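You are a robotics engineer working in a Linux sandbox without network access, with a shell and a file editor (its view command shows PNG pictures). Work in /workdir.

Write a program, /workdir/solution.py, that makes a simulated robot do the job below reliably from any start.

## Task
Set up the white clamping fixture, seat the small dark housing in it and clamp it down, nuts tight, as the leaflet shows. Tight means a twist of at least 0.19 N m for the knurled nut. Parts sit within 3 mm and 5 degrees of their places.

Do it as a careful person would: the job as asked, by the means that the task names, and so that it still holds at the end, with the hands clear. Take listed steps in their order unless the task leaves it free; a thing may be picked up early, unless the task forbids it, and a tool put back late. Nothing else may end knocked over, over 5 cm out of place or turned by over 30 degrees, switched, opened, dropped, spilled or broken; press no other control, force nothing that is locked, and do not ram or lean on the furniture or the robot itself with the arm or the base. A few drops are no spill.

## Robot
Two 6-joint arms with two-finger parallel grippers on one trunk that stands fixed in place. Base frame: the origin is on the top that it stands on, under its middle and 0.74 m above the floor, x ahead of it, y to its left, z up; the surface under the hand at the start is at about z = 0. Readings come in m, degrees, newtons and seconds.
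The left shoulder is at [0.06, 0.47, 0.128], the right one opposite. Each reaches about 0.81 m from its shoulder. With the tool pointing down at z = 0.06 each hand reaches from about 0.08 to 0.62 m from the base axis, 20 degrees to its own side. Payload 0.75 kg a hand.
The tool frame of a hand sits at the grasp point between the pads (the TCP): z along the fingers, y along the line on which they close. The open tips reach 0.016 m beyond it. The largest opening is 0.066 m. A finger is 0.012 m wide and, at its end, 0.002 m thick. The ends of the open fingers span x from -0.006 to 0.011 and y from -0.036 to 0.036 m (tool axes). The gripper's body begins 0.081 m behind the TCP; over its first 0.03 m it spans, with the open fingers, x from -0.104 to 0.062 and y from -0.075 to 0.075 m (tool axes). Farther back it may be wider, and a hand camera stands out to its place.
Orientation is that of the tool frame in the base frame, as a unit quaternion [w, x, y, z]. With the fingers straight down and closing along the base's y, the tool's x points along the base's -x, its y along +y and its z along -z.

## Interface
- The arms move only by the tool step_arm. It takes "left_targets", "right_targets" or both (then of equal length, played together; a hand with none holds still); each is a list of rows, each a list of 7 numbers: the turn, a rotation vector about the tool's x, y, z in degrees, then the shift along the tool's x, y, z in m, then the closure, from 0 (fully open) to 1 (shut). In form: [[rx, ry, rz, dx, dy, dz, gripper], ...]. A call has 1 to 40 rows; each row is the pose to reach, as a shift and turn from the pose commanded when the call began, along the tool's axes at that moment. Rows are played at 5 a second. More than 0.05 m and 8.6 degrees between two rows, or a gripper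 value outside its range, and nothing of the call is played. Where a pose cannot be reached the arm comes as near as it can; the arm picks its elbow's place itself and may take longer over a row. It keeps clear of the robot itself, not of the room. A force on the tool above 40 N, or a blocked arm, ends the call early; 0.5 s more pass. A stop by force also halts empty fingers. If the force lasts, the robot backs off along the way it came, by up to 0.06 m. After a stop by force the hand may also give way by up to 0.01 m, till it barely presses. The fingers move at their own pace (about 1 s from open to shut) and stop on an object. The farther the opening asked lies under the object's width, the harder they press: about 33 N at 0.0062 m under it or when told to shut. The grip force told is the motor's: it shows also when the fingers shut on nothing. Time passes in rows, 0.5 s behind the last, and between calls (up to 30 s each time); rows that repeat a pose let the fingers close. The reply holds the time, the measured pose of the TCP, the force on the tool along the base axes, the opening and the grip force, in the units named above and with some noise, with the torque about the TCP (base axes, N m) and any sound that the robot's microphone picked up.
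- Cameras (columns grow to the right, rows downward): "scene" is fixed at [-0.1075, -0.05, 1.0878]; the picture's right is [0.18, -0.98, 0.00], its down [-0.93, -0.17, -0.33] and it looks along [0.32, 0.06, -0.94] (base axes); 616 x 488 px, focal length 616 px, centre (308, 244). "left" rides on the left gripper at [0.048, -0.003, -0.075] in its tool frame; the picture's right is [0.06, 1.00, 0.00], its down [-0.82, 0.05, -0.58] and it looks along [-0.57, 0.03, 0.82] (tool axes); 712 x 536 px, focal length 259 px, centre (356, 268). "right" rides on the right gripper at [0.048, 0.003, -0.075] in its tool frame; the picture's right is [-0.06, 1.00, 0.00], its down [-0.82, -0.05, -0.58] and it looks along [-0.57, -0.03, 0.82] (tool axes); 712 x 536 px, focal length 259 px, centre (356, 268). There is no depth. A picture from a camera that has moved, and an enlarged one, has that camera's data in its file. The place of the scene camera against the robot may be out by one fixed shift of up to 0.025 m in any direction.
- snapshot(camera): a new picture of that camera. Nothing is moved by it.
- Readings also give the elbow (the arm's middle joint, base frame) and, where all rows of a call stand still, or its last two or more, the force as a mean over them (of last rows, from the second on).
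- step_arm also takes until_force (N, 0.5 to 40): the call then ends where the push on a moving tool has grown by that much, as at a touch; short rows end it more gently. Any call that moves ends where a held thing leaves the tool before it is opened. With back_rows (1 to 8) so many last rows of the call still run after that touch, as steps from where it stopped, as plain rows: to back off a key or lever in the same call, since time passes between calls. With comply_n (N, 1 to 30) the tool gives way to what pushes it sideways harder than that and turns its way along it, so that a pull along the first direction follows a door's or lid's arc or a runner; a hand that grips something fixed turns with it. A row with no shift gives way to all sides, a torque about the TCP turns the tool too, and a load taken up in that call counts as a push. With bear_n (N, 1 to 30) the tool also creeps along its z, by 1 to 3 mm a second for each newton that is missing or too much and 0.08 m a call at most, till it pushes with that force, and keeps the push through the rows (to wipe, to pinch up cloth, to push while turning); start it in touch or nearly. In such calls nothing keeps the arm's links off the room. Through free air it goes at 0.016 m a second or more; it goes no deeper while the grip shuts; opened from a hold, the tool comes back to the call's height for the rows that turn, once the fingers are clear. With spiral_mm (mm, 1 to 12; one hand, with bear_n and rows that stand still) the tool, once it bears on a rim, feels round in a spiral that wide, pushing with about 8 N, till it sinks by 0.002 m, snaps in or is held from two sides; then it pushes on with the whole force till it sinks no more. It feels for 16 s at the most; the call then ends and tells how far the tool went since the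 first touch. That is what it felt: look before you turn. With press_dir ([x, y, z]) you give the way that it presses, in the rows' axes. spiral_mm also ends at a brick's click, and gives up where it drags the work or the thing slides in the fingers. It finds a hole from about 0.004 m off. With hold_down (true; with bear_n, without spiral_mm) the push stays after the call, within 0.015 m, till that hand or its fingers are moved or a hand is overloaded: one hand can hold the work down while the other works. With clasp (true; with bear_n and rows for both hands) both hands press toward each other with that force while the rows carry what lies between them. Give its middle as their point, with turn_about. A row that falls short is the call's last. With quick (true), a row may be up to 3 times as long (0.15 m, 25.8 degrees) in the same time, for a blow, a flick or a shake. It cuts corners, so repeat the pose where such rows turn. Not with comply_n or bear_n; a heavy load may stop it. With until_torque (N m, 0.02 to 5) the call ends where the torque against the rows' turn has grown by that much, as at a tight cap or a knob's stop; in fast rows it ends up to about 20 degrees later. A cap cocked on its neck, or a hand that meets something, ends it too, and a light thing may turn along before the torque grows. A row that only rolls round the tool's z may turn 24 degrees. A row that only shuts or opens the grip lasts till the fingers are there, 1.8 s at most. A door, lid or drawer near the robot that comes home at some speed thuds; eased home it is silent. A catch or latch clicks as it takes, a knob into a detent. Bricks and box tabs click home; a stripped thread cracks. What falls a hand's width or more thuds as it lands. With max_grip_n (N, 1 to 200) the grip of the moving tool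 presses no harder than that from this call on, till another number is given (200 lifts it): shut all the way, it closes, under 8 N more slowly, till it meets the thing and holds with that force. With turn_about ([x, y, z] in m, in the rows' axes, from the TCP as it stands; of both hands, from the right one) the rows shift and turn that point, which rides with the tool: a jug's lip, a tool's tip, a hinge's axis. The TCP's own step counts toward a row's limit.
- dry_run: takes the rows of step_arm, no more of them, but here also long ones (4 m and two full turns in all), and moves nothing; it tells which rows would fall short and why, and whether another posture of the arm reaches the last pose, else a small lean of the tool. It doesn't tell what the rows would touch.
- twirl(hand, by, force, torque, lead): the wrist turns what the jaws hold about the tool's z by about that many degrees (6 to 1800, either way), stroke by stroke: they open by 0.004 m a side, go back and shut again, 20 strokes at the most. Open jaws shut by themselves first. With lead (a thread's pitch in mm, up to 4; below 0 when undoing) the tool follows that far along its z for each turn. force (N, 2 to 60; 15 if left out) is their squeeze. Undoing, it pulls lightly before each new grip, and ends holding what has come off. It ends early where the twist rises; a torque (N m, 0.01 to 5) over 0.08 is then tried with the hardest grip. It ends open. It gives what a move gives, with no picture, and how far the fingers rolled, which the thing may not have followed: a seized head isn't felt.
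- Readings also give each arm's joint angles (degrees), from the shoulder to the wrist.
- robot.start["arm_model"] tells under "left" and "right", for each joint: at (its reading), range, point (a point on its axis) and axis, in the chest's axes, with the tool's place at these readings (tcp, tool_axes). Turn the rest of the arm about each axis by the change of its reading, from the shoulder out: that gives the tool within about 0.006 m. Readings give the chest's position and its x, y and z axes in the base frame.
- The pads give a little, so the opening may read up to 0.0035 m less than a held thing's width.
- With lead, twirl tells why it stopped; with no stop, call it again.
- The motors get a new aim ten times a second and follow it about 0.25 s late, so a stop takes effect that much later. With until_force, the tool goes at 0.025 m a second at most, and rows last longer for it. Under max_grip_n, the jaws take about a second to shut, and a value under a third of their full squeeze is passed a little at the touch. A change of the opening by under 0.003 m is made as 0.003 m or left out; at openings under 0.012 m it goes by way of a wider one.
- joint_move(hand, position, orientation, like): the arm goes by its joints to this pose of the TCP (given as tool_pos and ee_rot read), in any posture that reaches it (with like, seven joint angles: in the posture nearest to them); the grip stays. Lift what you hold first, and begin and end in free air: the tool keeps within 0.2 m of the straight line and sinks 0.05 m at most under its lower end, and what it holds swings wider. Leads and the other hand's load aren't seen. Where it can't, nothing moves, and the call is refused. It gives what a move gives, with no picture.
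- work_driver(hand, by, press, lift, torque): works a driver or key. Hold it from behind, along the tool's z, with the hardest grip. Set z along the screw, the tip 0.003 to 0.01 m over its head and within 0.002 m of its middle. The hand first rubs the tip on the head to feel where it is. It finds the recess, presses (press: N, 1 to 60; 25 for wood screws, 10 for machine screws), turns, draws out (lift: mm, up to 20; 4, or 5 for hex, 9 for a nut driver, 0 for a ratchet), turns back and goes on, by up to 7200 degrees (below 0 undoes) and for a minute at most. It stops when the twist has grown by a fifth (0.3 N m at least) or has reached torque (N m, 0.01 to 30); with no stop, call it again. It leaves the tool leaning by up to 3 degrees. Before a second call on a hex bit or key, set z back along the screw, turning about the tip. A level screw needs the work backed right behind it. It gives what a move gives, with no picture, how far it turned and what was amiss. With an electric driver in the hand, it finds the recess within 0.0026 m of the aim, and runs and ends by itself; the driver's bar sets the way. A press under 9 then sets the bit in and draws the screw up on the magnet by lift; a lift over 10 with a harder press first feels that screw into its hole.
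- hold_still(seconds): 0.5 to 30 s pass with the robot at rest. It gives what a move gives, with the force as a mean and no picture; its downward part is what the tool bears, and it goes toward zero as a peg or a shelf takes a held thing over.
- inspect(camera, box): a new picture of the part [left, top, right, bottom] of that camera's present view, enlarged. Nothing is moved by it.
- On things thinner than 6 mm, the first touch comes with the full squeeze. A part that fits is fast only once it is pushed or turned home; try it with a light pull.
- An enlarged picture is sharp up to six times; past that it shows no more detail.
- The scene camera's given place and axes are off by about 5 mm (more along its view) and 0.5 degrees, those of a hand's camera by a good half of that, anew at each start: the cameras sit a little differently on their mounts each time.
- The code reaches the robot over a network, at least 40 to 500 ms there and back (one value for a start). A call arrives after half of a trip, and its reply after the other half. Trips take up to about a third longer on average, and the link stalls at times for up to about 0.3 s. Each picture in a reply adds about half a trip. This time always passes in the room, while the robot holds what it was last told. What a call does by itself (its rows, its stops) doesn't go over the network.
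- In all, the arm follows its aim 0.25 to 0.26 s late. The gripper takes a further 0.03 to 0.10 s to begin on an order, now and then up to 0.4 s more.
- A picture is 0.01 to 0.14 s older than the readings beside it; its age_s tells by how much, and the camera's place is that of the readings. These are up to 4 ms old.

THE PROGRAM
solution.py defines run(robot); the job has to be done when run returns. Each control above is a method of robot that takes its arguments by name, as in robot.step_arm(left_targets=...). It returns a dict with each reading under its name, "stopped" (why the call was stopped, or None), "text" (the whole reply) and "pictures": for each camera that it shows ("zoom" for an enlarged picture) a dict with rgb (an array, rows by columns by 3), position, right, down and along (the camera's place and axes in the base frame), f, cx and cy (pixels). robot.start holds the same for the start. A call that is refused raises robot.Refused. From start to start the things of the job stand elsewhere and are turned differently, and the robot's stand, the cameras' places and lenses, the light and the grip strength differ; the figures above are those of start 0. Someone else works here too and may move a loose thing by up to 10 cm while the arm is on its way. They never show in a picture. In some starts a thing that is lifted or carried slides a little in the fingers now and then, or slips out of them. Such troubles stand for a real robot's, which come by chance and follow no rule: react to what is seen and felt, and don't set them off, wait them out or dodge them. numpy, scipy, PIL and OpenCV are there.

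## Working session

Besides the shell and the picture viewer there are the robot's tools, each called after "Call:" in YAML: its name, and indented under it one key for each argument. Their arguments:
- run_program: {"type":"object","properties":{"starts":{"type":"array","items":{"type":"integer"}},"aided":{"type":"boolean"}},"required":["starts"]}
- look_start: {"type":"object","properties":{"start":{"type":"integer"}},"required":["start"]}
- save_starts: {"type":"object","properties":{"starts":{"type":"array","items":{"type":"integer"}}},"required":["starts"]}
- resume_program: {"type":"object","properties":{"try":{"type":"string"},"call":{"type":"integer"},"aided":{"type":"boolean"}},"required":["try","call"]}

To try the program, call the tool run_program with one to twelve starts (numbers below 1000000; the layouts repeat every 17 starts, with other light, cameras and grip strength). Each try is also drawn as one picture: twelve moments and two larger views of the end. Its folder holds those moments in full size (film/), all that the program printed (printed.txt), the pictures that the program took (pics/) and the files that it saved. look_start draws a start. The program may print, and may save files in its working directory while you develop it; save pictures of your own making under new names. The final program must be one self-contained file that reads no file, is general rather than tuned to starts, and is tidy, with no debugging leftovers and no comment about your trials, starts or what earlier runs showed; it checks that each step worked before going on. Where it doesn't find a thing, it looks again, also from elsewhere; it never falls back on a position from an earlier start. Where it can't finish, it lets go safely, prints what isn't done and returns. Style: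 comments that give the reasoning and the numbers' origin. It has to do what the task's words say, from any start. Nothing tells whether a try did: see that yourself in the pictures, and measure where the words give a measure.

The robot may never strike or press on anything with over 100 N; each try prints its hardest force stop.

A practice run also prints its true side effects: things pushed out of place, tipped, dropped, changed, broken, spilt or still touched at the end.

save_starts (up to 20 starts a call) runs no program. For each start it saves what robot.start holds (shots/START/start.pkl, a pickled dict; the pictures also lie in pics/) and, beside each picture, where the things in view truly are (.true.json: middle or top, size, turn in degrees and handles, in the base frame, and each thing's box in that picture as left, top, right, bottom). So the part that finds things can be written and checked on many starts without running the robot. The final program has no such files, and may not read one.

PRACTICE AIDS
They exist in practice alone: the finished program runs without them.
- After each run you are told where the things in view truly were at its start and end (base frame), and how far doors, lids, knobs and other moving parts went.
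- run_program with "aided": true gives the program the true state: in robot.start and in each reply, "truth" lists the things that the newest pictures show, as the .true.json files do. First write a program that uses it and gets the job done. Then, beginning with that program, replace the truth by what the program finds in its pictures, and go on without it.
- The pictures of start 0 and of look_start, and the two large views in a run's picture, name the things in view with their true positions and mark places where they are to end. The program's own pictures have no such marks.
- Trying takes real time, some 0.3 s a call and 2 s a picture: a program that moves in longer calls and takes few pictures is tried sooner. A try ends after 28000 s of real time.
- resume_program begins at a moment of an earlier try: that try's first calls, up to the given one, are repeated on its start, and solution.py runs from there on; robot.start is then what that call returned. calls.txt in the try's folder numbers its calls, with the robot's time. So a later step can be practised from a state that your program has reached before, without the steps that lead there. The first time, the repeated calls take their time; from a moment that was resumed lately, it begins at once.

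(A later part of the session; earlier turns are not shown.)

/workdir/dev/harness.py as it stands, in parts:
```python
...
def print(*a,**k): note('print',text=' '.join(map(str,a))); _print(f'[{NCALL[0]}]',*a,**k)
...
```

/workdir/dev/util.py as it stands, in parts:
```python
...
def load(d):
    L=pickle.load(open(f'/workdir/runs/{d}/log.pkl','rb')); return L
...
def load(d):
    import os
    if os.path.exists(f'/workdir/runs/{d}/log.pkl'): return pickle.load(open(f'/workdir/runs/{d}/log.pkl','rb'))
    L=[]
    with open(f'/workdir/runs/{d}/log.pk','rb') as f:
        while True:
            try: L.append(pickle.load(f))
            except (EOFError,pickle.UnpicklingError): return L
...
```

```bash
cd /workdir; cat src/f_see.py | sed -n '1,330p'
```

```text
# ---------------------------------------------------------------- finding things in a picture

class TopView:
    """A picture redrawn as seen from straight above, true to scale for whatever lies at the given level."""
    BENCH = np.array([(-0.12, -0.62), (0.66, 0.62)])

    def __init__(self, view, level, cell):
        frame = view.on_level(box((0, view.size[0]), (0, view.size[1]), [0])[:, :2], level)[:, :2]
        self.corner, far = np.clip([frame.min(0), frame.max(0)], *self.BENCH)
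        self.level, self.cell = level, cell
        shape = np.maximum(2, (far - self.corner) // cell).astype(int)
        pixels, depth = view.project(self.point(np.indices(shape).reshape(2, -1).T))
        self.pixels = pixels.reshape(*shape, 2).astype(np.float32)
        grain = (depth / view.f).reshape(shape)  # the size of one of the picture's pixels, cell by cell
        self.seen = view.shows(pixels).reshape(shape) & (grain > 0.02 / view.f) & (grain < 1.6 * cell)
        self.blur = 0.4 * cell / np.median(grain[self.seen]) if self.seen.any() else 0

    def point(self, cells):
        return at_level(self.corner + np.atleast_2d(cells) * self.cell, self.level)

    def cells(self, points):
        return tuple(np.clip(np.rint((points[:, :2] - self.corner) / self.cell).astype(int), 0, np.array(self.seen.shape) - 1).T)

    def redraw(self, image):
        if self.blur > 0.6:
            image = cv2.GaussianBlur(image, (0, 0), self.blur)
        return cv2.remap(image, self.pixels, None, cv2.INTER_LINEAR, borderMode=cv2.BORDER_REPLICATE)

    def stencil(self, reach):
        """The x and y of a square of cells round a middle one."""
        n = int(reach / self.cell) + 1
        return (np.indices((2 * n + 1,) * 2) - n) * self.cell

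    def match(self, image, *terms):
        """For each cell, a sum of weighted means of the image round it; what isn't seen counts as zero."""
        kernel = sum(factor * weights / np.abs(weights).sum() for factor, weights in terms)
        return cv2.filter2D((image * self.seen).astype(np.float32), -1, kernel.astype(np.float32), borderType=cv2.BORDER_CONSTANT)

    def oblongs(self, image, half_x, half_y, border, yaws):
        """How much an oblong stands out from its border, cell by cell, and at which yaw it does most."""
        x, y = self.stencil(np.hypot(half_x, half_y) + border)
        scores = []
        for yaw in yaws:
            out = np.maximum(np.abs(x * np.cos(yaw) + y * np.sin(yaw)) - half_x,
                             np.abs(y * np.cos(yaw) - x * np.sin(yaw)) - half_y)
            scores.append(self.match(image, (1, out < 0), (-0.7, (out > 0) & (out < border))))
        return np.max(scores, 0), yaws[np.argmax(scores, 0)]

    def circles(self, image, radii):
        """How well edges run along circles of these radii round each cell, be they bright on dark or dark on bright."""
        dx, dy = (cv2.Sobel(image, cv2.CV_32F, *order) / 8 for order in ((0, 1), (1, 0)))
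        xx, yy, xy = (dx * dx).sum(2), (dy * dy).sum(2), (dx * dy).sum(2)
        strength = xx + yy + 4.0 ** 2
        x, y = self.stencil(max(radii) + 2 * self.cell)
        twice = 2 * np.arctan2(y, x)
        bands = [np.exp(-((np.hypot(x, y) - radius) / (0.7 * self.cell)) ** 2) for radius in radii]
        return 2 / np.pi * np.min([self.match((xx - yy) / strength, (1, band * np.cos(twice)))
                                   + self.match(2 * xy / strength, (1, band * np.sin(twice))) for band in bands], 0)

    def peaks(self, score, least, spacing, count):
        """The cells with the highest scores, no two closer than the spacing."""
        score, found = score.astype(np.float32), []
        while len(found) < count and score.max() >= least:
            found.append(np.unravel_index(score.argmax(), score.shape))
            cv2.circle(score, tuple(map(int, found[-1][::-1])), int(spacing / self.cell), -1, -1)
        return found


MAT_CHROMA = -0.205  # log(red / green) and log(blue / green) of the mat in white light


def mat_chroma(picture):
    """The colour of the green mat as this camera shows it. A cast trades red for blue and leaves their sum."""
    view = View(picture, pose())
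    red, blue = view.chroma()
    green = (red + blue < -0.32) & (np.abs(red - blue) < 0.6) & (view.smooth[..., 1] > 40)
    return (np.median(red[green]), np.median(blue[green])) if green.any() else (MAT_CHROMA, MAT_CHROMA)


def find_fixture(view, expected=None):
    """The plate is a white oblong of known size; blocks, studs and holes confirm it and tell which way round it is."""
    top = TopView(view, PLATE_TOP * MM, 5 * MM)
    grey, mat = view.smooth.mean(2), view.colour('mat') > 0.5
    if not mat.any():
        return Fit(pose())
    white = np.clip(grey / np.median(grey[mat]) - 1, 0, 1)
    score, yaws = top.oblongs(top.redraw(white), 70 * MM, 175 * MM, 20 * MM, np.arange(0, 180, 6) * DEG)
    guesses = [pose(rot(Z, yaws[cell] + turn), top.point(cell)[0]) @ pose(p=np.array([0, 49 + along, -PLATE_TOP]) * MM)
               for cell in top.peaks(score, 0.1, 0.1, 6) for turn in (0, np.pi) for along in (-30, 0, 30)]
    if expected is not None:
        # An arm that is not yet calibrated points up to some 10 degrees off.
        guesses += [shifted(expected, shift) for shift in box((-0.03, 0, 0.03), (-0.03, 0, 0.03), [0])]
        guesses = [T for T in guesses if apart(T, expected) < 0.12 and abs(wrap(heading(T) - heading(expected))) < 20 * DEG]
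    fits = [fit_shape(FIXTURE, view, T, [3 * DEG, 3 * DEG, 6 * DEG, 0.03, 0.03, 0.02], (20, 14, 10, 7, 5, 3, 2)) for T in guesses]
    return max(fits, key=lambda fit: fit.support * min(fit.points, 250), default=Fit(pose()))


def find_leaflet(view, fixture):
    """The leaflet stands somewhere behind the fixture."""
    fits = [fit_shape(LEAFLET, view, fixture @ pose(p=shift * MM), [1e-3, 1e-3, 0.1, 0.03, 0.05, 1e-3], (24, 16, 12, 8, 5, 3))
            for shift in box((125, 165), range(0, 330, 30), [0])]
    return max(fits, key=lambda fit: fit.support * min(fit.points, 100))


def likely_places(view, kind, closely):
    """Where the picture may show the top of such a part if it stood on the mat: point, yaw and how well it matches."""
    colour = kind.shape.colour
    if colour and view.colour(colour).sum() < 20:
        return []
    if kind in STRAPS:
        top = TopView(view, 7 * MM, 2 * MM)
        score, yaws = top.oblongs(top.redraw(view.colour(colour)), 39 * MM, 6.5 * MM, 8 * MM, np.arange(0, 180, 6) * DEG)
        return [(top.point(cell)[0], yaws[cell], score[cell]) for cell in top.peaks(score, 0.25 if closely else 0.45, 0.04, 6)]
    if kind is HOUSING:
        # A bright flange round a dark hollow.
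        top = TopView(view, kind.height, 3 * MM)
        radius = np.hypot(*top.stencil(0.05))
        score = top.match(top.redraw(np.log(view.smooth.mean(2) + 20)),
                          (1, (radius > 0.041) & (radius < 0.05)), (-1, radius < 0.037))
        whole = top.match(top.seen, (1, radius < 0.05)) > 0.9
        return [(top.point(cell)[0], 0, 1) for cell in top.peaks(score * whole, 0.5, 0.05, 2)]
    if kind is PAD:
        top = TopView(view, 12 * MM, 2 * MM)
        radius = np.hypot(*top.stencil(0.03))
        score = top.match(top.redraw(view.colour(colour)), (1, radius < 0.019), (-0.7, (radius > 0.023) & (radius < 0.03)))
        return [(top.point(cell)[0], 0, score[cell]) for cell in top.peaks(score, 0.4, 0.04, 2)]
    # Steel rings: round edges, with none of the bench's colours between them.
    top = TopView(view, kind.height, 1 * MM)
    radii = [length(line[0, :2]) for line, _, _ in kind.shape.rims if line[0, 2] < kind.height + MM]
    radius = np.hypot(*top.stencil(max(radii)))
    grey = 1 - np.max([view.colour(name) for name in View.COLOURS], 0)
    score = (top.circles(top.redraw(view.smooth), radii)
             * top.match(top.redraw(grey), (1, (radius > 0.44 * max(radii)) & (radius < max(radii)))))
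    return [(top.point(cell)[0], 0, score[cell]) for cell in top.peaks(score, 0.3, 0.015, kind.count + 4)]


def fit_part(view, kind, guesses, spread, expected=None):
    """The best of the fits that begin at these poses."""
    sizes = {HOUSING: (8, 5, 3, 2, 1.2, 0.8), NUT: (3, 2, 1.5, 1.2), INVERTED[NUT]: (3, 2, 1.5, 1.2),
             WASHER: (3, 2, 1.2, 0.8)}.get(kind, (3, 2, 1.2, 0.8, 0.6))
    return best_of(fit_shape(kind.shape, view, T, spread, view.pixels_for(sizes, apply(T, kind.height * Z)), expected)
                   for T in guesses)


def fit_resting(view, kind, point, yaw, ground, closely):
    """Fits a part that is seen at this point and rests on the mat, a rack or the plate."""
    pixel = view.project(point)[0]
    middle = min(kind.height, 7 * MM) if kind in STRAPS else kind.height
    # Down the line of sight, till the part would meet what is under it.
    levels = np.arange(24, -1, -2) * MM
    floors = [ground.height(view.on_level(pixel, level + middle)[0]) for level in levels]
    floor = next((floor for floor, level in zip(floors, levels) if level - MM <= floor < 0.03), 0)
    if kind is HOUSING:
        floor = min(floor, 8 * MM)  # on the plate it stands in the waiting hole
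    T = pose(rot(Z, yaw), np.r_[view.on_level(pixel, floor + middle)[0, :2], floor])
    if kind is HOUSING:
        T = fit_part(view, kind, T @ pose(rot(Z, np.arange(0, 360, 20) * DEG)), [0.002, 0.002, 0.2, 0.006, 0.006, 0.004]).T
    slant = 0.01 if closely else 0.002
    fit = fit_part(view, kind, [T], [slant, slant, 0.2, 0.005, 0.005, 0.004 if kind is HOUSING else 0.0015])
    if kind in STRAPS and fit.support < (0.85 if closely else 0.5) or kind is PAD and closely and fit.support < 0.7:
        # It may lean on a rack, and a strap may lie on its side.
        rolled = pose(rot(Z, np.arange(0, 360, 45) * DEG) @ rot(X, 30 * DEG) if kind is PAD else
                      rot(Z, yaw) @ rot(X, np.array([0, 20, -20, 45, -45, 68, -68, 90, -90]) * DEG))
        middle = min(kind.height / 2, 6 * MM) * Z
        guesses = [shifted(R, view.on_level(pixel, level - (apply(R, kind.shape.corners - middle)[:, 2]).min())[0]
                           - apply(R, middle)) for R in rolled for level in {0, floor / 2, floor, 3 * MM}]
        leaning = fit_part(view, kind, guesses, [0.15, 0.15, 0.15, 0.005, 0.005, 0.004])
        fit = leaning if leaning.support > fit.support + 0.05 else fit
    lowest = apply(fit.T, kind.shape.corners)[:, 2].min()
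    if lowest < 0:
        fit.T = shifted(fit.T, (view.eye - place(fit.T)) * lowest / (fit.T[2, 3] - view.eye[2]))
    return fit


def mistaken(view, T, kind):
    """Whether this is the other kind of amber strap: brass for a yellow bar, or paint for a packing piece.

    Where green lies between red and blue does not change with a whitish gloss: 0.45 of the way for brass, 0.26 for
    the paint. Glare and the mirrored mat both make brass look yellower, so it is the reddest tenth that counts.
    """
    amber = (kind.shape.silhouette(view, T) > 0) & (view.colour('amber') > 0.5)
    if kind not in AMBER or amber.sum() < 6:
        return False
    red, blue = (np.exp(chroma[amber] + MAT_CHROMA) for chroma in view.chroma())
    return (np.percentile((red - 1) / (red - blue), 90) > 0.34) == (kind is BAR)


def dark(view, T, kind):
    """A nut on its head has much the same rings as a washer; but it is blackened, and the washer as bright as the mat."""
    green, inside = view.smooth[..., 1], kind.shape.silhouette(view, T) * (1 - view.blind) > 0
    return inside.any() and np.median(green[inside]) < 0.8 * np.average(green, weights=view.colour('mat') + 1e-9)


def ribbing(view, T):
    """From 0 to 1, how much of a lying nut's knurl shows ribs that run along its axis."""
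    inside = np.nonzero(KNURL.silhouette(view, T) * (1 - view.blind))
    if len(inside[0]) < 10:
        return 0
    dx, dy = (cv2.Sobel(view.smooth[..., 1], cv2.CV_32F, *order)[inside] / 8 for order in ((1, 0), (0, 1)))
    along = unit(np.diff(view.project(apply(T, box((-7, 7), [0], [20]) * MM))[0], axis=0)[0])
    return np.mean(((dx * along[1] - dy * along[0]) ** 2 - (dx * along[0] + dy * along[1]) ** 2) / (dx ** 2 + dy ** 2 + 1))


def find_lying_nuts(view, ground, closely):
    """Nuts that lie on their sides: dark spots. The knurl has edges all over, so the silhouette has to tell their poses."""
    green, level = view.smooth[..., 1], LYING_NUT.height / 2
    grey = 1 - np.max([view.colour(name) for name in View.COLOURS], 0)
    top, parts = TopView(view, level, 2 * MM), []
    radius = np.hypot(*top.stencil(0.025))
    spots = top.redraw(grey * (green < 1.1 * np.average(green, weights=view.colour('mat') + 1e-9)))
    # A nut often rolls up against a rack. So what is dark and much wider than a nut counts neither for nor against it.
    disc = (np.hypot(*top.stencil(0.017)) < 0.017).astype(np.uint8)
    wide = cv2.dilate(cv2.erode(((spots > 0.3) | ~top.seen).astype(np.uint8), disc) * top.seen, disc)
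    score = top.match(spots * (1 - wide), (1, radius < 0.009), (-1, (radius > 0.019) & (radius < 0.025)))
    for cell in top.peaks(score, 0.76 - 0.2 * closely, 0.02, 6):
        pixel = view.project(top.point(cell))[0]
        floor = PLATE_TOP * MM * (0.015 < ground.height(view.on_level(pixel, level + PLATE_TOP * MM)[0]) < LOW)
        point, reach = view.on_level(pixel, level + floor)[0], np.zeros_like(view.blind)
        cv2.circle(reach, tuple(map(int, pixel[0])), int(view.pixels_for([22], point)[0]), 1, -1)
        near = np.nonzero(reach)
        pixels = np.c_[near[1], near[0]]
        known = (1 - view.blind[near]) * (1 - wide[top.cells(view.on_level(pixels, level))])
        # Its sides mirror the mat's colour, but are half as bright; its shadow is three quarters as bright.
        shade = green[near] / np.percentile(green[near], 75)
        seen, fits = np.maximum(np.clip((0.68 - shade) / 0.1, 0, 1), grey[near] * (shade < 0.9)) * known, []
        for T in pose(rot(Z, np.arange(0, 360, 10) * DEG), point - level * Z):
            for _ in range(4):
                drawn = LYING_NUT.shape.silhouette(view, T)[near]
                fit = Fit(T, np.minimum(seen, drawn).sum() / max(np.maximum(seen, drawn * known).sum(), 0.8 * drawn.sum(), 1))
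                middles = view.on_level([np.average(pixels, 0, weights + 1e-9)
                                         for weights in (seen, drawn * known)], level + floor)
                T = shifted(T, middles[0] - middles[1])
            fits.append(fit)
        if best_of(fits).support > LYING_NUT.sure - 0.17 * closely:
            # Its shadow can pass for the collar, so the ribs and the edges have a say in which way it lies.
            fits = [Fit(fit.T, fit.support + ribbing(view, fit.T)) for fit in fits]
            fits = [best_of(fits[k:k + 3]) for k in range(0, len(fits), 3)]
            edges = [fit_shape(LYING_NUT.shape, view, fit.T, [0.01, 0.01, 0.1, 0.002, 0.002, 0.001],
                               view.pixels_for((3, 2, 1.2, 0.8), point)) for fit in fits]
            most = max(fit.points for fit in edges) + 1
            fit = best_of(Fit(edge.T, fit.support + (edge.support - 0.3) * edge.points / most) for fit, edge in zip(fits, edges))
            note('found', kind='lying nut', T=fit.T, support=fit.support - ribbing(view, fit.T), ribs=ribbing(view, fit.T), match=score[cell], closely=closely)  # DEV
            # Any sure find of an upright part in the same place scores higher. Its x is put along the fingers' line.
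            parts.append(Part(NUT, fit.T @ pose(np.c_[Y, Z, X], (-LYING[NUT][1], 0, level)), 0.1 * fit.support))
    return parts


def find_parts(view, kind, ground, upset, closely=False):
    """All parts of a kind that the picture shows, the surest first.

    ground: the relief of what they may lie on. upset: they may have toppled. closely: one is expected right here.
    """
    parts = find_lying_nuts(view, ground, closely) if kind is NUT and upset else []
    if kind in INVERTED and upset:
        # A nut on its head fits an upright one's rings too. From close by, the ring of its collar settles that.
        parts += [Part(kind, part.T @ pose(rot(X, np.pi), kind.height * Z), (2 if closely and kind is NUT else 0.9) * part.score)
                  for part in find_parts(view, INVERTED[kind], ground, False, closely)]
    lenience = 0.2 * (closely and kind in (CUP, HOUSING, WASHER, NUT) and not parts)
    for point, yaw, match in likely_places(view, kind, closely):
        fit = fit_resting(view, kind, point, yaw, ground, closely)
        score = fit.support
        if kind.shape.colour and not closely:
            score = (match + fit.support) / 2  # from afar the colour tells as much as the outline
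        if mistaken(view, fit.T, kind) or kind is INVERTED[NUT] and not dark(view, fit.T, kind):
            continue
        note('found', kind=kind.name, T=fit.T, support=fit.support, match=match, closely=closely)  # DEV
        if score >= kind.sure - lenience and fit.points >= 16:
            parts.append(Part(kind, fit.T, score * match))
    return sorted(parts, key=lambda part: -part.score)
```

```bash
cd /workdir; sed -n '100,135p;195,215p' src/c_things.py; cat dev/lib.py | head -70; grep -l "come off" runs/*/printed.txt; sed -n '/    def spun/,/^    def [a-z]/p;/    def play/,/    def follow/p' src/d_arm.py
```

```text
                                [(ring(5.7, 3), Z, Shape.ANY)], 'red'), 39, 0, ROUND, 0.4)
PACKING = Kind('packing piece', 2, strap_shape(6, 'amber'), 14, 0, 2, 0.45)
SADDLE = Kind('vee saddle', 2, saddle_shape(), 14, 0, 2, 0.45)
HOUSING = Kind('housing', 1, housing_shape(), 8, 104, 1, 0.6)
BAR = Kind('clamp bar', 2, strap_shape(12, 'amber'), 14, 4.5, 2, 0.45)
WASHER = Kind('thick washer', 4, Shape([(lathe([(11, 0), (11, 4.5), (10.5, 5)]), Shape.UNSEEN)],
                                       [(ring(10.6, 5), Z, Shape.ANY), (ring(4.7, 4.9), Z, Shape.ANY)]), 22, 0, ROUND, 0.8)
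NUT = Kind('knurled nut', 4, Shape([(lathe([(12.4, 5), (12.4, 18.3), (11.9, 19)]), Shape.ANY),
                                    (lathe([(9, 0), (9, 5)]), Shape.UNSEEN)],
                                   [(ring(11.8, 19), Z, Shape.ANY), (ring(4.6, 18.8), Z, Shape.ANY)]), 25.5, 3, ROUND, 0.62)
KINDS = CUP, PAD, PACKING, SADDLE, HOUSING, BAR, WASHER, NUT
STRAPS, AMBER = (PACKING, SADDLE, BAR), (PACKING, BAR)


def laid(corners, radius):
    """A round piece, laid on its side along x."""
    return corners[:, ::-1] + (0, 0, radius)


# A part that has toppled is gripped like a kind of its own: a nut by its knurl, a saddle across its horns. For one on
# its side, that kind's x points to the part's top, and its z goes through the part's axis at the height given.
KNURL = Shape([(laid(lathe([(12.5, -7), (12.5, 7)]), 12.5), Shape.ANY)])
LYING_NUT = Kind('nut on its side', 0, Shape(
    [(laid(lathe(profile), 12.5), Shape.ANY) for profile in ([(12.5, -7), (12.5, 7)], [(8.8, -12), (8.8, -7)])],
    [(laid(ring(4.4, end), 12.5), np.sign(end) * X, Shape.DARK) for end in (7, -12)]
    + [(laid(ring(8.7, -12.1), 12.5), -X, Shape.ANY)]),
    25.5, 6, 2, 0.77)
LYING_CUP = Kind('cup on its side', 0, Shape(
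    [(laid(lathe(profile), 27), Shape.ANY) for profile in ([(26.8, -9), (26.8, 9.5)], [(9.8, -19), (9.8, -9)])],
    [(laid(ring(22.2, 10), 27), X, Shape.ANY)]), 54, 21, 2, 0.6)
LYING_SADDLE = Kind('saddle on its side', 0, Shape([(box((-15, 9), (-39, 39), (0, 14)), Shape.UNSEEN)]), 42, 2, 2, 1)
LYING = {NUT: (LYING_NUT, 12 * MM), CUP: (LYING_CUP, 19 * MM), SADDLE: (LYING_SADDLE, 15 * MM)}
INVERTED = {
    NUT: Kind('nut on its head', 0, Shape(
        [(lathe([(12.4, 0.7), (12.4, 13.5)]), Shape.ANY), (lathe([(8.9, 14), (8.9, 18.8)]), Shape.UNSEEN)],
        [(ring(8.8, 19), Z, Shape.ANY), (ring(4.6, 18.8), Z, Shape.ANY)]), 25.5, 3, ROUND, 0.62),
        self.entry, self.inside = (entry - z) * MM, (entry - lead - z) * MM
        self.hover = self.entry + 14 * MM if hover is None else (hover - z) * MM
        self.release = 0.5 * MM if release is None else (release - z) * MM


THREAD_START, THREAD_LEAD = 168.3 * MM, 1.25 * MM  # a nut slides this far down its M8 stud without being turned

# In the leaflet's order. The fingers don't fit into the cup, so the pad is let go in its mouth; over a packing
# piece the hand's body would come down on the studs, so it slides the last 4 mm by itself.
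SEATS = [Seat(CUP, CUP_HOLE, 11, PLATE_TOP), Seat(PAD, CUP_HOLE, 24.5, 40, lead=-3.5, release=40),
         *[Seat(PACKING, (0, y), BLOCK_TOP, STUD_TOP, release=BLOCK_TOP + 4) for y in (78, -78)],
         *[Seat(SADDLE, (0, y), 95, STUD_TOP, release=97) for y in (78, -78)],
         Seat(HOUSING, (0.2, -2.8), 27, 39, hover=105, yaw=-90),
         *[Seat(BAR, (0, y), 143.5, STUD_TOP, release=144.5) for y in (78, -78)],
         *[Seat(WASHER, stud, 155.5, STUD_TOP, release=159) for stud in STUDS],
         *[Seat(NUT, stud, 160.5, STUD_TOP, lead=1.7, release=165) for stud in STUDS]]
import sys; sys.path.insert(0,'/workdir/dev')
from util import *
import types, glob, json, time
def note(*a,**k): pass
def checkpoint(*a,**k): pass
for f in sorted(glob.glob('/workdir/src/*.py')): exec(compile(open(f).read(),f,'exec'))
np.set_printoptions(suppress=True,linewidth=170,precision=3)
def shot(s):
    st=pickle.load(open(f'/workdir/shots/{s}/start.pkl','rb')); T={}
    for c in ('scene','left','right'):
        for t in json.load(open(f'/workdir/shots/{s}/pics/000_{c}.true.json'))['things']: T[(t['name'],tuple(t['centre']))]=t
    return st,list(T.values())
def draw(v,shape,T,im=None,col=(0,255,0),sp=4):
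    im=v.rgb.copy() if im is None else im
    for u in shape.edge_points(v,T,sp)[1]: cv2.circle(im,tuple(np.round(u*16).astype(int)),10,col,-1,cv2.LINE_AA,4)
    return im
def views_of(d):
    """(meta, picture) for every picture that has a view note"""
    L=load(d); out=[]; last=None
    for n,k,r in L:
        if r['pictures'] and n!='start': last=list(r['pictures'].values())[0]; last['truth']=r.get('truth'); last['n']=r.get('n')
        if n=='note:view': out.append((k,last))
    st=L[0][2]
    for p in st['pictures'].values(): img(p)
    return L,st,out
def mkview(B,k,p):
    img(p); v=View(p,k['T'],B.mats[k['side']])
    if k['side']!='scene': v.ignore(finger_shape(k['gap']),k['tool'],1.2*MM/.1*v.f)
    return v
TRUTH={'locating cup':CUP,'nose pad':PAD,'small axle housing':HOUSING,'brass packing piece':PACKING,'vee saddle':SADDLE,'clamp bar':BAR,'thick washer':WASHER,'knurled nut':NUT}
def true_pose(t):
    k=TRUTH[t['name']]; yaw=t['yaw']+(90 if k in (PACKING,SADDLE,BAR) else 0)
    return pose(rot(Z,yaw*DEG),np.array(t['centre'])-[0,0,k.height/2])
def anchored(run,s):
    """views of a stage-1 run with cameras anchored at the true fixture"""
    import os
    c=f'/workdir/tmp/anch_{run}_{s}.pkl'
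    L,st,V=views_of(f'{run}_start{s}'); B=Bench(Link(types.SimpleNamespace(start=st))); tr=shot(s%17)[1]
    F=pose(p=np.array([t for t in tr if t['name']=='nose pad'][0]['centre'])*[1,1,0]+[-.08,-.257,0]); B.fixture=F
    vs=[mkview(B,*x) for x in V[2:]]
    if os.path.exists(c): Ts=pickle.load(open(c,'rb'))
    else:
        T=F@inverse(find_fixture(vs[0],F).T)@vs[0].T
        for v in vs[:10]: v.T=T
        f=fit_shape(FIXTURE,vs[1:10],F,[.02]*6,(8,5,3,2)); T=F@inverse(f.T)@T
        Ts=[T]*10+[F@inverse(find_fixture(v,F).T)@v.T for v in vs[10:]]; pickle.dump(Ts,open(c,'wb'))
    for v,T in zip(vs,Ts): v.T=T
    return B,vs,tr
def view_at(d,ns):
    L,st,V=views_of(d); B=Bench(Link(types.SimpleNamespace(start=st)))
    out={p['n']:(mkview(B,k,p),k,p.get('truth')) for k,p in V if p['n'] in ns}
    return [out[n] for n in ns]
def notes(d,tag):
    n=0; out=[]
    for name,k,r in load(d):
        n=r.get('n',n)
        if name=='note:'+tag: out.append((n,k))
    return out
def state(d,n):
    import zlib,io
    L=load(d); st=L[0][2]
    for p in st['pictures'].values(): img(p)
    link=Link(types.SimpleNamespace(start=st)); link.state=[r for nm,k,r in L if r.get('n',0)<=n and 'left_tool_pos' in r][-1]
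    class U(pickle.Unpickler):
        def find_class(self,m,nm): return globals()[nm] if nm in('Job','Bench','Arm','Part') else super().find_class(m,nm)
        def persistent_load(self,i):
            return {'kind':lambda:[k for k in KINDS if k.name==i[1]][0],'seat':lambda:SEATS[i[1]],'link':lambda:link,'class':lambda:globals()[i[1]]}[i[0]]()
    return U(io.BytesIO(zlib.decompress(open(f'/workdir/runs/{d}/state_{n}.pz','rb').read()))).load()
runs/040_start89/printed.txt
runs/040_start90/printed.txt
    def play(self, aims, gap=None, **options):
        """Plays joint aims, one a row, with the fingers asked to this gap, or one for each. Returns why it stopped, or None."""
        closures = np.full(len(aims), self.closure if gap is None else np.clip(1 - np.array(gap) / self.OPENING, 0, 1))
        aims = np.vstack([self.aim, aims])
        moves = difference(self.chain(aims[1:])[0], self.chain(aims[:-1])[0])
        # A row may go 0.05 m and 8.6 degrees, or 24 degrees if the wrist alone spins.
        pieces = np.where(np.diff(aims[:, :5], axis=0).any(1),
                          np.maximum(length(moves[:, :3]) / (8 * DEG), length(moves[:, 3:]) / 0.046),
                          np.abs(np.diff(aims[:, 5])) / (23.5 * DEG)).astype(int) + 1
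        aims = np.vstack([np.linspace(a, b, n + 1)[1:] for a, b, n in zip(aims, aims[1:], pieces)])
        closures = np.repeat(closures, pieces)
        for first in range(0, len(aims), 40):
            chunk = slice(first, first + 40)
            steps = inverse(self.chain(self.aim)[0]) @ self.chain(aims[chunk])[0]
            rows = np.c_[rotvec(axes(steps)) / DEG, place(steps), closures[chunk]].round(6)
            reply = self.link.call('step_arm', **{f'{self.side}_targets': rows.tolist()}, **options)
            self.aim, self.closure = aims[chunk][-1], closures[chunk][-1]
            short = [str(text) for key, text in reply.items() if key.startswith(f'{self.side} hand')]
            if reply['stopped'] or short:
                self.lose_aim()
                return reply['stopped'] or short[0]
        return None

    def spun(self, angle):
    def spun(self, angle):
        """The present aim with the wrist's spin at this angle."""
        """The present aim with the wrist's spin at this angle."""
        return np.r_[self.aim[:5], angle]
        return np.r_[self.aim[:5], angle]


    def lose_aim(self):
    def lose_aim(self):
        """Rows count from the commanded pose. After a stop that pose is only known to be near the readings."""
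        self.aim, self.aim_known, self.bias = self.joints(), False, np.zeros(6)

    def renew_aim(self):
        """In free air, joint_move gives the arm a commanded pose that is known exactly."""
        if not self.aim_known:
            T = self.chain(self.aim)[0]
            self.link.call('joint_move', hand=self.side, position=place(T).tolist(), orientation=to_quaternion(axes(T)))
            self.aim_known, self.bias = True, np.zeros(6)

    def droop(self, q):
        """The part of the links' weight that the motors leave to their springs, as an angle to aim higher by."""
        at_shoulder, at_elbow = self.weight(q)
        droop = np.zeros_like(q)
        droop[..., 1], droop[..., 2] = 0.55 - 0.17 * at_shoulder - 0.16 * at_elbow, 1.19 - 0.49 * at_elbow
        return droop * DEG

    def band(self, q):
        """How far friction leaves each joint behind its aim. At waist and shoulder it grows with the arm's reach."""
        reach = length(self.chain(q)[1][3][..., :2] - self.shoulder[:2])
        return (np.array([0.16, 0.12, 0.45, 0.13, 0.11, 0.25]) + np.multiply.outer(reach, [0.3, 1.25, 0, 0, 0, 0])) * DEG

    def pace(self, path, step, turn):
        """Resamples a joint path into rows of at most this length and turn, slowing toward both ends."""
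        poses = self.chain(path)[0]
        moves = difference(poses[1:], poses[:-1])
        run = np.r_[0, np.cumsum(np.maximum(length(moves[:, 3:]) / step, length(moves[:, :3]) / turn) + 1e-9)]
        speeds = np.ones(1)
        while speeds.sum() < run[-1]:
            k = np.arange(len(speeds) + 1)
            speeds = np.minimum(1, np.minimum(0.5 * (k + 1), 0.15 * 2.0 ** np.minimum(k[::-1], 5)))
        at = np.cumsum(speeds) / speeds.sum() * run[-1]
        return np.array([np.interp(at, run, joint) for joint in path.T]).T

    def follow(self, path, step=0.035, turn=6.5 * DEG, gap=None, free=True):
```

```bash
cd /workdir; sed -n '1,125p' src/h_plan.py; sed -n '/    def doubt/,$p' src/g_bench.py | head -90
```

```text
# ---------------------------------------------------------------- choosing hand, grip and posture
# Every choice gets a cost: about 1 for something awkward, infinite for what can't be done.

LEANS = np.array([0, 3, 6, 9, 13, 18, 24, 30, 37, 44, -3, -6, -9, -13, -18, -24, -30, -37, -44]) * DEG
TIP_CORNERS = np.array([(-1.5, 0, 16), (8.5, 0, 16)]) * MM
CAMERA = np.array([48, 0, -75]) * MM
LOOK_BACK = 0.045  # the hand looks at a part from this far behind its grip
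SIGHT = unit(TIP + LOOK_BACK * Z - CAMERA)  # the camera's line of sight to it then, in the tool's axes
LET_GO = 9 * MM  # by how much the fingers open to let go
RELAY = 2.5  # the cost of putting a part down on the mat to take it anew


def grips(kind):
    """The ways to hold a part, as poses of the tool in its frame. The tool may lean about the fingers' line."""
    leans = LEANS[np.abs(LEANS) < 20 * DEG] if kind is HOUSING else LEANS
    R = pointing_down(0, leans)
    corners = R @ TIP_CORNERS.T
    lower = TIP_CORNERS[corners[:, 2].argmin(1)]
    # A far leaning finger grips with its lower corner.
    middle = np.array([2.5, 0, 16]) * MM
    touch = (R @ (middle + 0.6 * np.clip(np.abs(leans) / (20 * DEG) - 0.5, 0, 1)[:, None] * (lower - middle))[..., None])[..., 0]
    poses = pose(R, np.c_[-touch[:, :2], kind.tips - corners[:, 2].min(1)])
    if kind is HOUSING:
        # It is wider than the hand opens, so it is taken by its wall, where the fingers' line passes over its middle.
        # The fingers follow the wall's slope; else the housing would swing by that much as it is lifted.
        sites = [pose(rot(Z, yaw * DEG), np.r_[site, 0] * MM) @ turned(pose(rot(Z, turn)), rot(X, slope * DEG), 0.112 * Z)
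                 for site, yaw, slope in (((16.5, 37.7), -25.3, -11.5), ((16.5, -38), 26.5, 7.5)) for turn in (0, np.pi)]
        return np.concatenate([site @ poses for site in sites])
    return poses


def slant(tools):
    """How far the fingers are from pointing straight down."""
    return np.pi - tilt(tools)


def effort(arm, relief, tools, shifts, gap):
    """The cost of each tool pose, and of the same poses shifted: for joints near their ends and for little room."""
    q = arm.solve(np.stack([shifted(tools, shift) for shift in shifts], -3))
    ease = arm.ease(q).min(-1)
    cost = np.where(ease < 0, np.inf, 2 * (1 - np.minimum(ease, 1)) ** 2)
    able = np.isfinite(cost)
    if able.any():
        room = relief.room(arm, q[able].reshape(-1, 6), gap).reshape(-1, len(shifts)).min(1)
        cost[able] += np.where(room < 0, np.inf, np.interp(room, Relief.MARGINS, (3, 1.5, 0.7, 0.3, 0.1, 0)))
    return cost + 0.1 * np.abs(q[..., 0, 5] - arm.joints()[5])


def picks(arm, relief, part):
    """Tool poses that grip the part, and their costs: a row for each of its grips."""
    (kind, T), roll = part.stance(), 0
    if kind in STRAPS and tilt(T) > 14 * DEG:
        # A strap that leans far or lies on its side is taken across its width as seen from above.
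        roll = np.arctan2(T[2, 1], T[2, 2])
        corners = apply(T, kind.shape.corners)
        T = pose(rot(Z, heading(T)), np.r_[(corners.min(0) + corners.max(0))[:2] / 2, corners[:, 2].min()])
    ways, extra = [pose()], [0]
    if kind in STRAPS:
        # Rolling the hand sideways helps with its reach, and gets a finger under a leaning strap. One that stands
        # on edge is held high up, so that it can be tipped over its lower edge.
        best, high = (0, 7 * MM - kind.tips) if abs(roll) > 60 * DEG else (np.clip(0.6 * roll, -20 * DEG, 20 * DEG), 0)
        choices = list(itertools.product(np.array([0, 7, -7, 14, -14, 21, -21, 28, -28]) * DEG, (0, 2.5 * MM)))
        ways = [raised(turned(pose(), rot(X, angle), kind.tips * Z),
                       lift + max(high, (kind.width / 2 + 3 * MM) * abs(np.sin(angle))))
                for angle, lift in choices]
        extra = [((angle - best) / (12 * DEG)) ** 2 + lift / (2 * MM) for angle, lift in choices]
    if kind is LYING_NUT:
        # The hand may roll round its axis. Taken by its ends, it can only be carried to a better place.
        choices = list(itertools.product(np.array([0, 15, -15, 30, -30]) * DEG, (0, np.pi / 2)))
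        ways = [raised(turned(pose(), rot(Z, turn) @ rot(X, angle), kind.height / 2 * Z), 8 * MM * abs(np.sin(angle)))
                for angle, turn in choices]
        extra = [(angle / (12 * DEG)) ** 2 for angle, _ in choices]
    ways, extra = (np.array(ways)[:, None] @ kind.turns).reshape(-1, 4, 4), np.repeat(extra, len(kind.turns))
    # In a tight spot the hand may come down off the part's middle, along it or across it; and between a round part's turns.
    alongs = (np.array([0, 1, -1]) * min(0.22 * kind.width, 8 * MM) if kind.round
              else (0, 0.014, -0.014, 0.026, -0.026) if kind in STRAPS else [0])
    offsets = itertools.product((0, 5 * DEG, -5 * DEG) if kind.round else [0], alongs,
                                [0] if kind is HOUSING else (0, 3.5 * MM, -3.5 * MM))
    all_tools, costs = [], []
    for turn, along, across in offsets:
        tools = T @ pose(rot(Z, turn)) @ ways @ shifted(grips(kind), (along, across, 0))[:, None]
        cost = effort(arm, relief, tools, (0, -LOOK_BACK * tools[..., :3, 2]), kind.gap)
        for R in part.failed_grips:
            cost = cost + 1.5 * ((axes(tools) * R).sum((-1, -2)) > 1 + 2 * np.cos(20 * DEG))
        if kind is not part.kind:
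            # The hand leans over the toppled part's top, so that it can stand it up by leaning the other way.
            cost = cost + (slant(inverse(part.T) @ tools) / (22 * DEG)) ** 2
        grazing = np.clip(np.arccos(-(axes(tools) @ SIGHT)[..., 2]) / (10 * DEG) - 4.5, 0, None)
        all_tools.append(tools)
        costs.append(cost + extra + (slant(tools) / (30 * DEG)) ** 2 + grazing ** 2 + abs(along) / 0.014 + abs(across) / 0.0035)
        if costs[0].min() < 2 or arm.ease(arm.solve(tools)).max() < 0 or kind.round and across < 0 and np.isfinite(np.min(costs)):
            break
    return np.concatenate(all_tools, 1), np.concatenate(costs, 1)


def placings(arm, relief, seat, fixture, held):
    """Tool poses that have the part in its seat, and their costs: a row for each way that it may lie in the hand."""
    kind = seat.kind
    tools = fixture @ seat.T @ kind.turns @ inverse(held)[:, None]
    cost = effort(arm, relief, tools, np.outer(np.linspace(seat.release, seat.hover, 3), Z),
                  min(kind.width + 8 * MM, arm.OPENING))
    sideways = 0 if kind is HOUSING else np.abs(tools[..., 2, 1]) / np.sin(8 * DEG)
    # A small part's distance from the camera is hard to tell. Seen aslant, that shows as an error to the side;
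    # and a nut that is seen end-on can't be told from one that stands a few mm higher.
    aslant = np.arccos(-held[:, :3, 2] @ unit(TIP - 0.008 * Z - CAMERA))[:, None] / DEG
    awkward = np.abs(aslant - np.clip(aslant, *{WASHER: (0, 33), NUT: (22, 36)}.get(kind, (0, 180)))) / 6
    return tools, cost + (slant(tools) / (18 * DEG)) ** 2 + sideways ** 2 + awkward ** 2


def round_stud(bench, nut, z, arms):
    """Of these arms the best, and its most upright pose with the fingertips at this level round a nut's stud."""
    relief, middle, options = Relief(bench.things(without=[nut])), np.r_[nut.T[:2, 3], z + 0.008], []
    for arm in arms:
        R = pointing_down(np.arctan2(*(middle - arm.shoulder)[1::-1]), np.arange(0, 25) * DEG)
        tools = pose(R, middle - 0.008 * R[..., 2])
        options.append((arm, *cheapest(tools, effort(arm, relief, tools, [0], NUT.gap) + (slant(tools) / (5 * DEG)) ** 2)))
    arm, T, cost = min(options, key=lambda option: option[2])
    if not np.isfinite(cost):
        raise Trouble('no hand gets at a nut from above')
    return arm, T


def cheapest(tools, cost):
    def doubt(self, part):
        """Forgets a find. Should it turn up again in the same place, others are tried first."""
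        self.loose.remove(part)
        self.mistaken.append(part)

    def fit_fixture(self, view, spread=(0.3 * DEG,) * 3 + (2 * MM,) * 3, reaches=(8, 5, 3, 2, 2)):
        for part in self.placed + self.spare(HOUSING):
            view.ignore(part.kind.shape, part.T)
        return fit_shape(FIXTURE, view, self.fixture, spread, reaches)

    # -- calibration

    def measure_fingers(self, arm):
        """Where the camera really sits, from the two open fingertips in an enlarged picture."""
        tips = np.array([(3.5 * MM, side * arm.gap / 2, 16 * MM) for side in (1, -1)])
        view = self.look(arm, apply(arm.tool(), tips.mean(0)), 0.075)
        view.T = arm.mount
        view.blind[:] = 1
        for pixel, depth in zip(*view.project(tips)):
            cv2.circle(view.blind, tuple(map(int, pixel)), int(16 * MM * view.f / depth), 0, -1)
        fingers = finger_shape(arm.gap)
        fits = [fit_shape(fingers, view, pose(p=shift * MM), [0.1 * DEG] * 3 + [3 * MM] * 3, (24, 16, 10, 5, 3, 2), pose())
                for shift in box([0], (-3, 0, 3), (-4, 0, 4))]
        fit = best_of(fits)
        note('fingers', side=arm.side, T=fit.T, support=fit.support)  # DEV
        if fit.support > 0.7:
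            arm.tips_seen = apply(inverse(arm.mount) @ fit.T, TIP)
        return fit.support > 0.7

    def sight(self, arm, view, fit):
        """Adds a sighting of the fixture. Besides the fit's own error, each joint is taken to be off by 0.05 degrees."""
        q = arm.joints()
        play = arm.jacobian(q, apply(inverse(arm.tool(q)), place(fit.T))) * 0.05 * DEG
        covariance = np.linalg.inv(fit.information + np.eye(6)) + play @ play.T
        self.sightings.append((arm, q, inverse(view.T) @ fit.T, np.linalg.cholesky(np.linalg.inv(covariance)).T))

    def calibrate(self):
        """Fits both arms' calibration, and the fixture's place on the bench, to all sightings."""
        def split(x):
            return dict(zip(self.arms, x[3:].reshape(2, -1))), pose(rot(Z, x[2]), (x[0], x[1], 0))

        def errors(x):
            calibrations, fixture = split(x)
            result = [(x[:3] - first[:3]) / spread[:3], x[3:] / spread[3:]]
            for arm, calibration in calibrations.items():
                camera = arm.camera_on_tool(calibration)
                if arm.tips_seen is not None:
                    result.append((apply(camera, arm.tips_seen) - TIP) / (0.3 * MM))
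                own = [sighting[1:] for sighting in self.sightings if sighting[0] is arm]
                if own:
                    q, seen, weight = map(np.array, zip(*own))
                    result.append(weight @ difference(arm.tool(q, calibration) @ camera @ seen, fixture)[..., None])
            return np.concatenate([part.ravel() for part in result])

        first = np.r_[self.fixture[:2, 3], heading(self.fixture), *[arm.calibration for arm in self.arms]]
        spread = np.r_[0.02, 0.02, 2 * DEG, Arm.SPREAD, Arm.SPREAD]
        solution = least_squares(errors, first, x_scale=spread, loss='soft_l1', f_scale=2, max_nfev=12, ftol=1e-4)
        calibrations, fixture = split(solution.x)
        change, self.fixture = fixture @ inverse(self.fixture), fixture
        self.scene_pose = change @ self.scene_pose
        for part in self.loose + self.placed:
            part.T = change @ part.T
        for arm, calibration in calibrations.items():
            arm.calibration = calibration
        note('cal', x=solution.x, cost=solution.cost, n=len(self.sightings))  # DEV
```

```bash
cd /workdir/dev; cat > t95.py <<'E'
from lib import *
import multiprocessing as mp, os
def one(d):
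    try: L=load(d)
    except Exception as e: return ''
    out=[];first=False; conf=None; aim=None
    for n,k,r in L:
        if n=='note:confirm' and k['kind']=='knurled nut': first=True; conf=k
        if n=='note:stroke' and first:
            first=False
            out.append(f"sl {k['slant']:4.1f} tz {k['tip'][2]:5.1f} g {k['gap']:4.1f} dz {conf['error'][5]*1000:4.1f} F {np.hypot(*k['F'][:2]):3.0f}")
    return d+' '+' | '.join(out)
ds=[os.path.basename(p) for p in sorted(glob.glob('/workdir/runs/03[459]_start*'))]
with mp.Pool(8) as P:
    for s in P.map(one,ds): print(s)
E
timeout 100 python t95.py; grep -n "STUD_TOP =\|STUD_TOP,.*=" ../src/c_things.py; sed -n '/^class Kind/,/^def /p' ../src/c_things.py | head -30; nproc; cd ..; python - <<'E'
import cv2,numpy as np
ims=[cv2.resize(cv2.imread(f'runs/040_start{r}/pics/{n}_zoom.png'),(660,500)) for r,n in (('90',627),('90',632),('90',766),('89',572),('89',577),('89',642))]
cv2.imwrite('/tmp/a.png',(255*(np.vstack([np.hstack(ims[:3]),np.hstack(ims[3:])])/255.)**0.6).astype(np.uint8))
E
```

```text
034_start1020 
034_start1021 
034_start1022 
034_start1023 
034_start1024 
034_start1025 
034_start1026 
034_start1027 
035_start1028 
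035_start1029 
035_start1030 
035_start1031 
035_start1032 
035_start1033 
039_start75 sl  5.7 tz 166.3 g 23.2 dz  2.5 F   2 | sl  0.9 tz 166.8 g 23.1 dz  6.0 F   2 | sl  0.0 tz 165.4 g 24.8 dz  3.1 F   1 | sl  0.3 tz 166.1 g 23.1 dz  2.1 F   4
039_start76 sl  0.2 tz 166.4 g 24.0 dz  4.4 F   4 | sl  0.4 tz 164.2 g 23.2 dz  5.3 F   1 | sl  0.3 tz 165.3 g 23.2 dz  4.4 F   1 | sl  0.1 tz 164.6 g 23.2 dz  4.8 F   2
039_start77 sl  0.3 tz 169.1 g 24.4 dz  2.5 F   1 | sl  0.4 tz 164.4 g 24.8 dz  4.0 F   4 | sl  0.2 tz 165.4 g 24.4 dz  6.3 F   1 | sl  0.3 tz 166.7 g 24.8 dz  5.5 F   0
039_start78 sl  0.1 tz 166.4 g 23.2 dz  3.6 F   9 | sl  0.4 tz 165.2 g 23.2 dz  3.2 F   1 | sl  0.4 tz 165.5 g 24.8 dz  4.8 F   2 | sl  0.0 tz 165.7 g 24.8 dz  4.5 F   1
039_start79 sl  6.7 tz 169.0 g 23.2 dz  3.0 F   4 | sl  3.0 tz 173.2 g 23.0 dz  5.0 F   4 | sl  0.2 tz 164.3 g 24.7 dz  3.8 F   3 | sl  0.1 tz 165.7 g 23.0 dz  3.0 F   1
039_start80 sl  7.3 tz 166.3 g 23.2 dz  1.6 F   3 | sl  1.1 tz 165.8 g 23.2 dz  5.1 F   5 | sl  0.3 tz 165.8 g 23.2 dz  4.1 F   5 | sl  0.0 tz 165.9 g 24.7 dz  5.7 F   1
039_start81 sl  0.4 tz 162.2 g 21.6 dz  4.4 F   7 | sl  0.4 tz 165.5 g 24.8 dz  5.8 F   2 | sl  2.2 tz 158.1 g 20.4 dz  1.2 F   6 | sl  0.4 tz 168.1 g 23.2 dz  3.6 F   3
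039_start82 sl  4.9 tz 160.2 g 20.9 dz  5.9 F   4 | sl  1.2 tz 162.1 g 21.3 dz  7.0 F   1 | sl  0.1 tz 166.9 g 23.2 dz  4.2 F   2 | sl  0.1 tz 165.6 g 23.2 dz  1.2 F   2
039_start83 sl  6.6 tz 171.6 g 23.2 dz  4.6 F   4 | sl  1.2 tz 165.8 g 23.0 dz  6.8 F   5 | sl  0.2 tz 164.0 g 24.6 dz  5.2 F   4 | sl  0.4 tz 164.8 g 24.6 dz  5.5 F   2
039_start84 sl  5.2 tz 160.8 g 22.3 dz  2.8 F   5 | sl  2.1 tz 169.3 g 23.2 dz  5.1 F   5 | sl  0.3 tz 166.2 g 23.1 dz  5.9 F   1 | sl  0.1 tz 165.8 g 24.5 dz  4.6 F   3
039_start85 sl  0.2 tz 166.5 g 24.6 dz  5.1 F   3 | sl  0.3 tz 167.1 g 23.0 dz  4.9 F   2 | sl  0.2 tz 164.2 g 23.0 dz  3.8 F   4 | sl  0.4 tz 165.1 g 24.6 dz  6.0 F   2
039_start86 sl  0.3 tz 166.1 g 23.2 dz  6.0 F   1 | sl  0.6 tz 166.1 g 24.8 dz  4.9 F   0 | sl  0.2 tz 166.1 g 23.9 dz  3.6 F   3 | sl  0.2 tz 165.4 g 24.8 dz  6.3 F   1
8:STUD_TOP, PLATE_TOP, BLOCK_TOP = 173, 20, 89
205:         *[Seat(PACKING, (0, y), BLOCK_TOP, STUD_TOP, release=BLOCK_TOP + 4) for y in (78, -78)],
206:         *[Seat(SADDLE, (0, y), 95, STUD_TOP, release=97) for y in (78, -78)],
208:         *[Seat(BAR, (0, y), 143.5, STUD_TOP, release=144.5) for y in (78, -78)],
209:         *[Seat(WASHER, stud, 155.5, STUD_TOP, release=159) for stud in STUDS],
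210:         *[Seat(NUT, stud, 160.5, STUD_TOP, lead=1.7, release=165) for stud in STUDS]]
class Kind:
    """A kind of part.

    width: across the grip. tips: height of the fingertips over its underside. symmetry: how many turns about
    its upright axis look alike. sure: the share of its outline that a picture has to confirm.
    """

    def __init__(self, name, count, shape, width, tips, symmetry, sure):
        self.name, self.count, self.shape, self.sure = name, count, shape, sure
        self.width, self.tips = width * MM, tips * MM
        self.gap = min(self.width + (22 if symmetry == 1 else 14) * MM, 0.066)  # of the fingers on their way down
        self.size = 2 * length(shape.corners[:, :2]).max()
        self.foot = length(shape.corners[shape.corners[:, 2] <= LOW, :2]).max()
        self.height = shape.corners[:, 2].max()
        self.round = symmetry > 2
        self.turns = pose(rot(Z, np.arange(symmetry) * 2 * np.pi / symmetry))


ROUND = 24  # a round part is tried in steps of 15 degrees
CUP = Kind('locating cup', 1, Shape([(lathe([(26.8, 10), (26.8, 28.6)]), Shape.UNSEEN),
                                     (lathe([(9.8, 0), (9.8, 10)]), Shape.UNSEEN)],
                                    [(ring(26.6, 29), Z, Shape.ANY), (ring(22.2, 29), Z, Shape.ANY)]), 54, 16, ROUND, 0.6)
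PAD = Kind('nose pad', 1, Shape([(lathe([(19.5, 0), (19.5, 3)]), Shape.COLOUR)],
                                [(ring(5.7, 3), Z, Shape.ANY)], 'red'), 39, 0, ROUND, 0.4)
PACKING = Kind('packing piece', 2, strap_shape(6, 'amber'), 14, 0, 2, 0.45)
SADDLE = Kind('vee saddle', 2, saddle_shape(), 14, 0, 2, 0.45)
HOUSING = Kind('housing', 1, housing_shape(), 8, 104, 1, 0.6)
BAR = Kind('clamp bar', 2, strap_shape(12, 'amber'), 14, 4.5, 2, 0.45)
WASHER = Kind('thick washer', 4, Shape([(lathe([(11, 0), (11, 4.5), (10.5, 5)]), Shape.UNSEEN)],
                                       [(ring(10.6, 5), Z, Shape.ANY), (ring(4.7, 4.9), Z, Shape.ANY)]), 22, 0, ROUND, 0.8)
2
```

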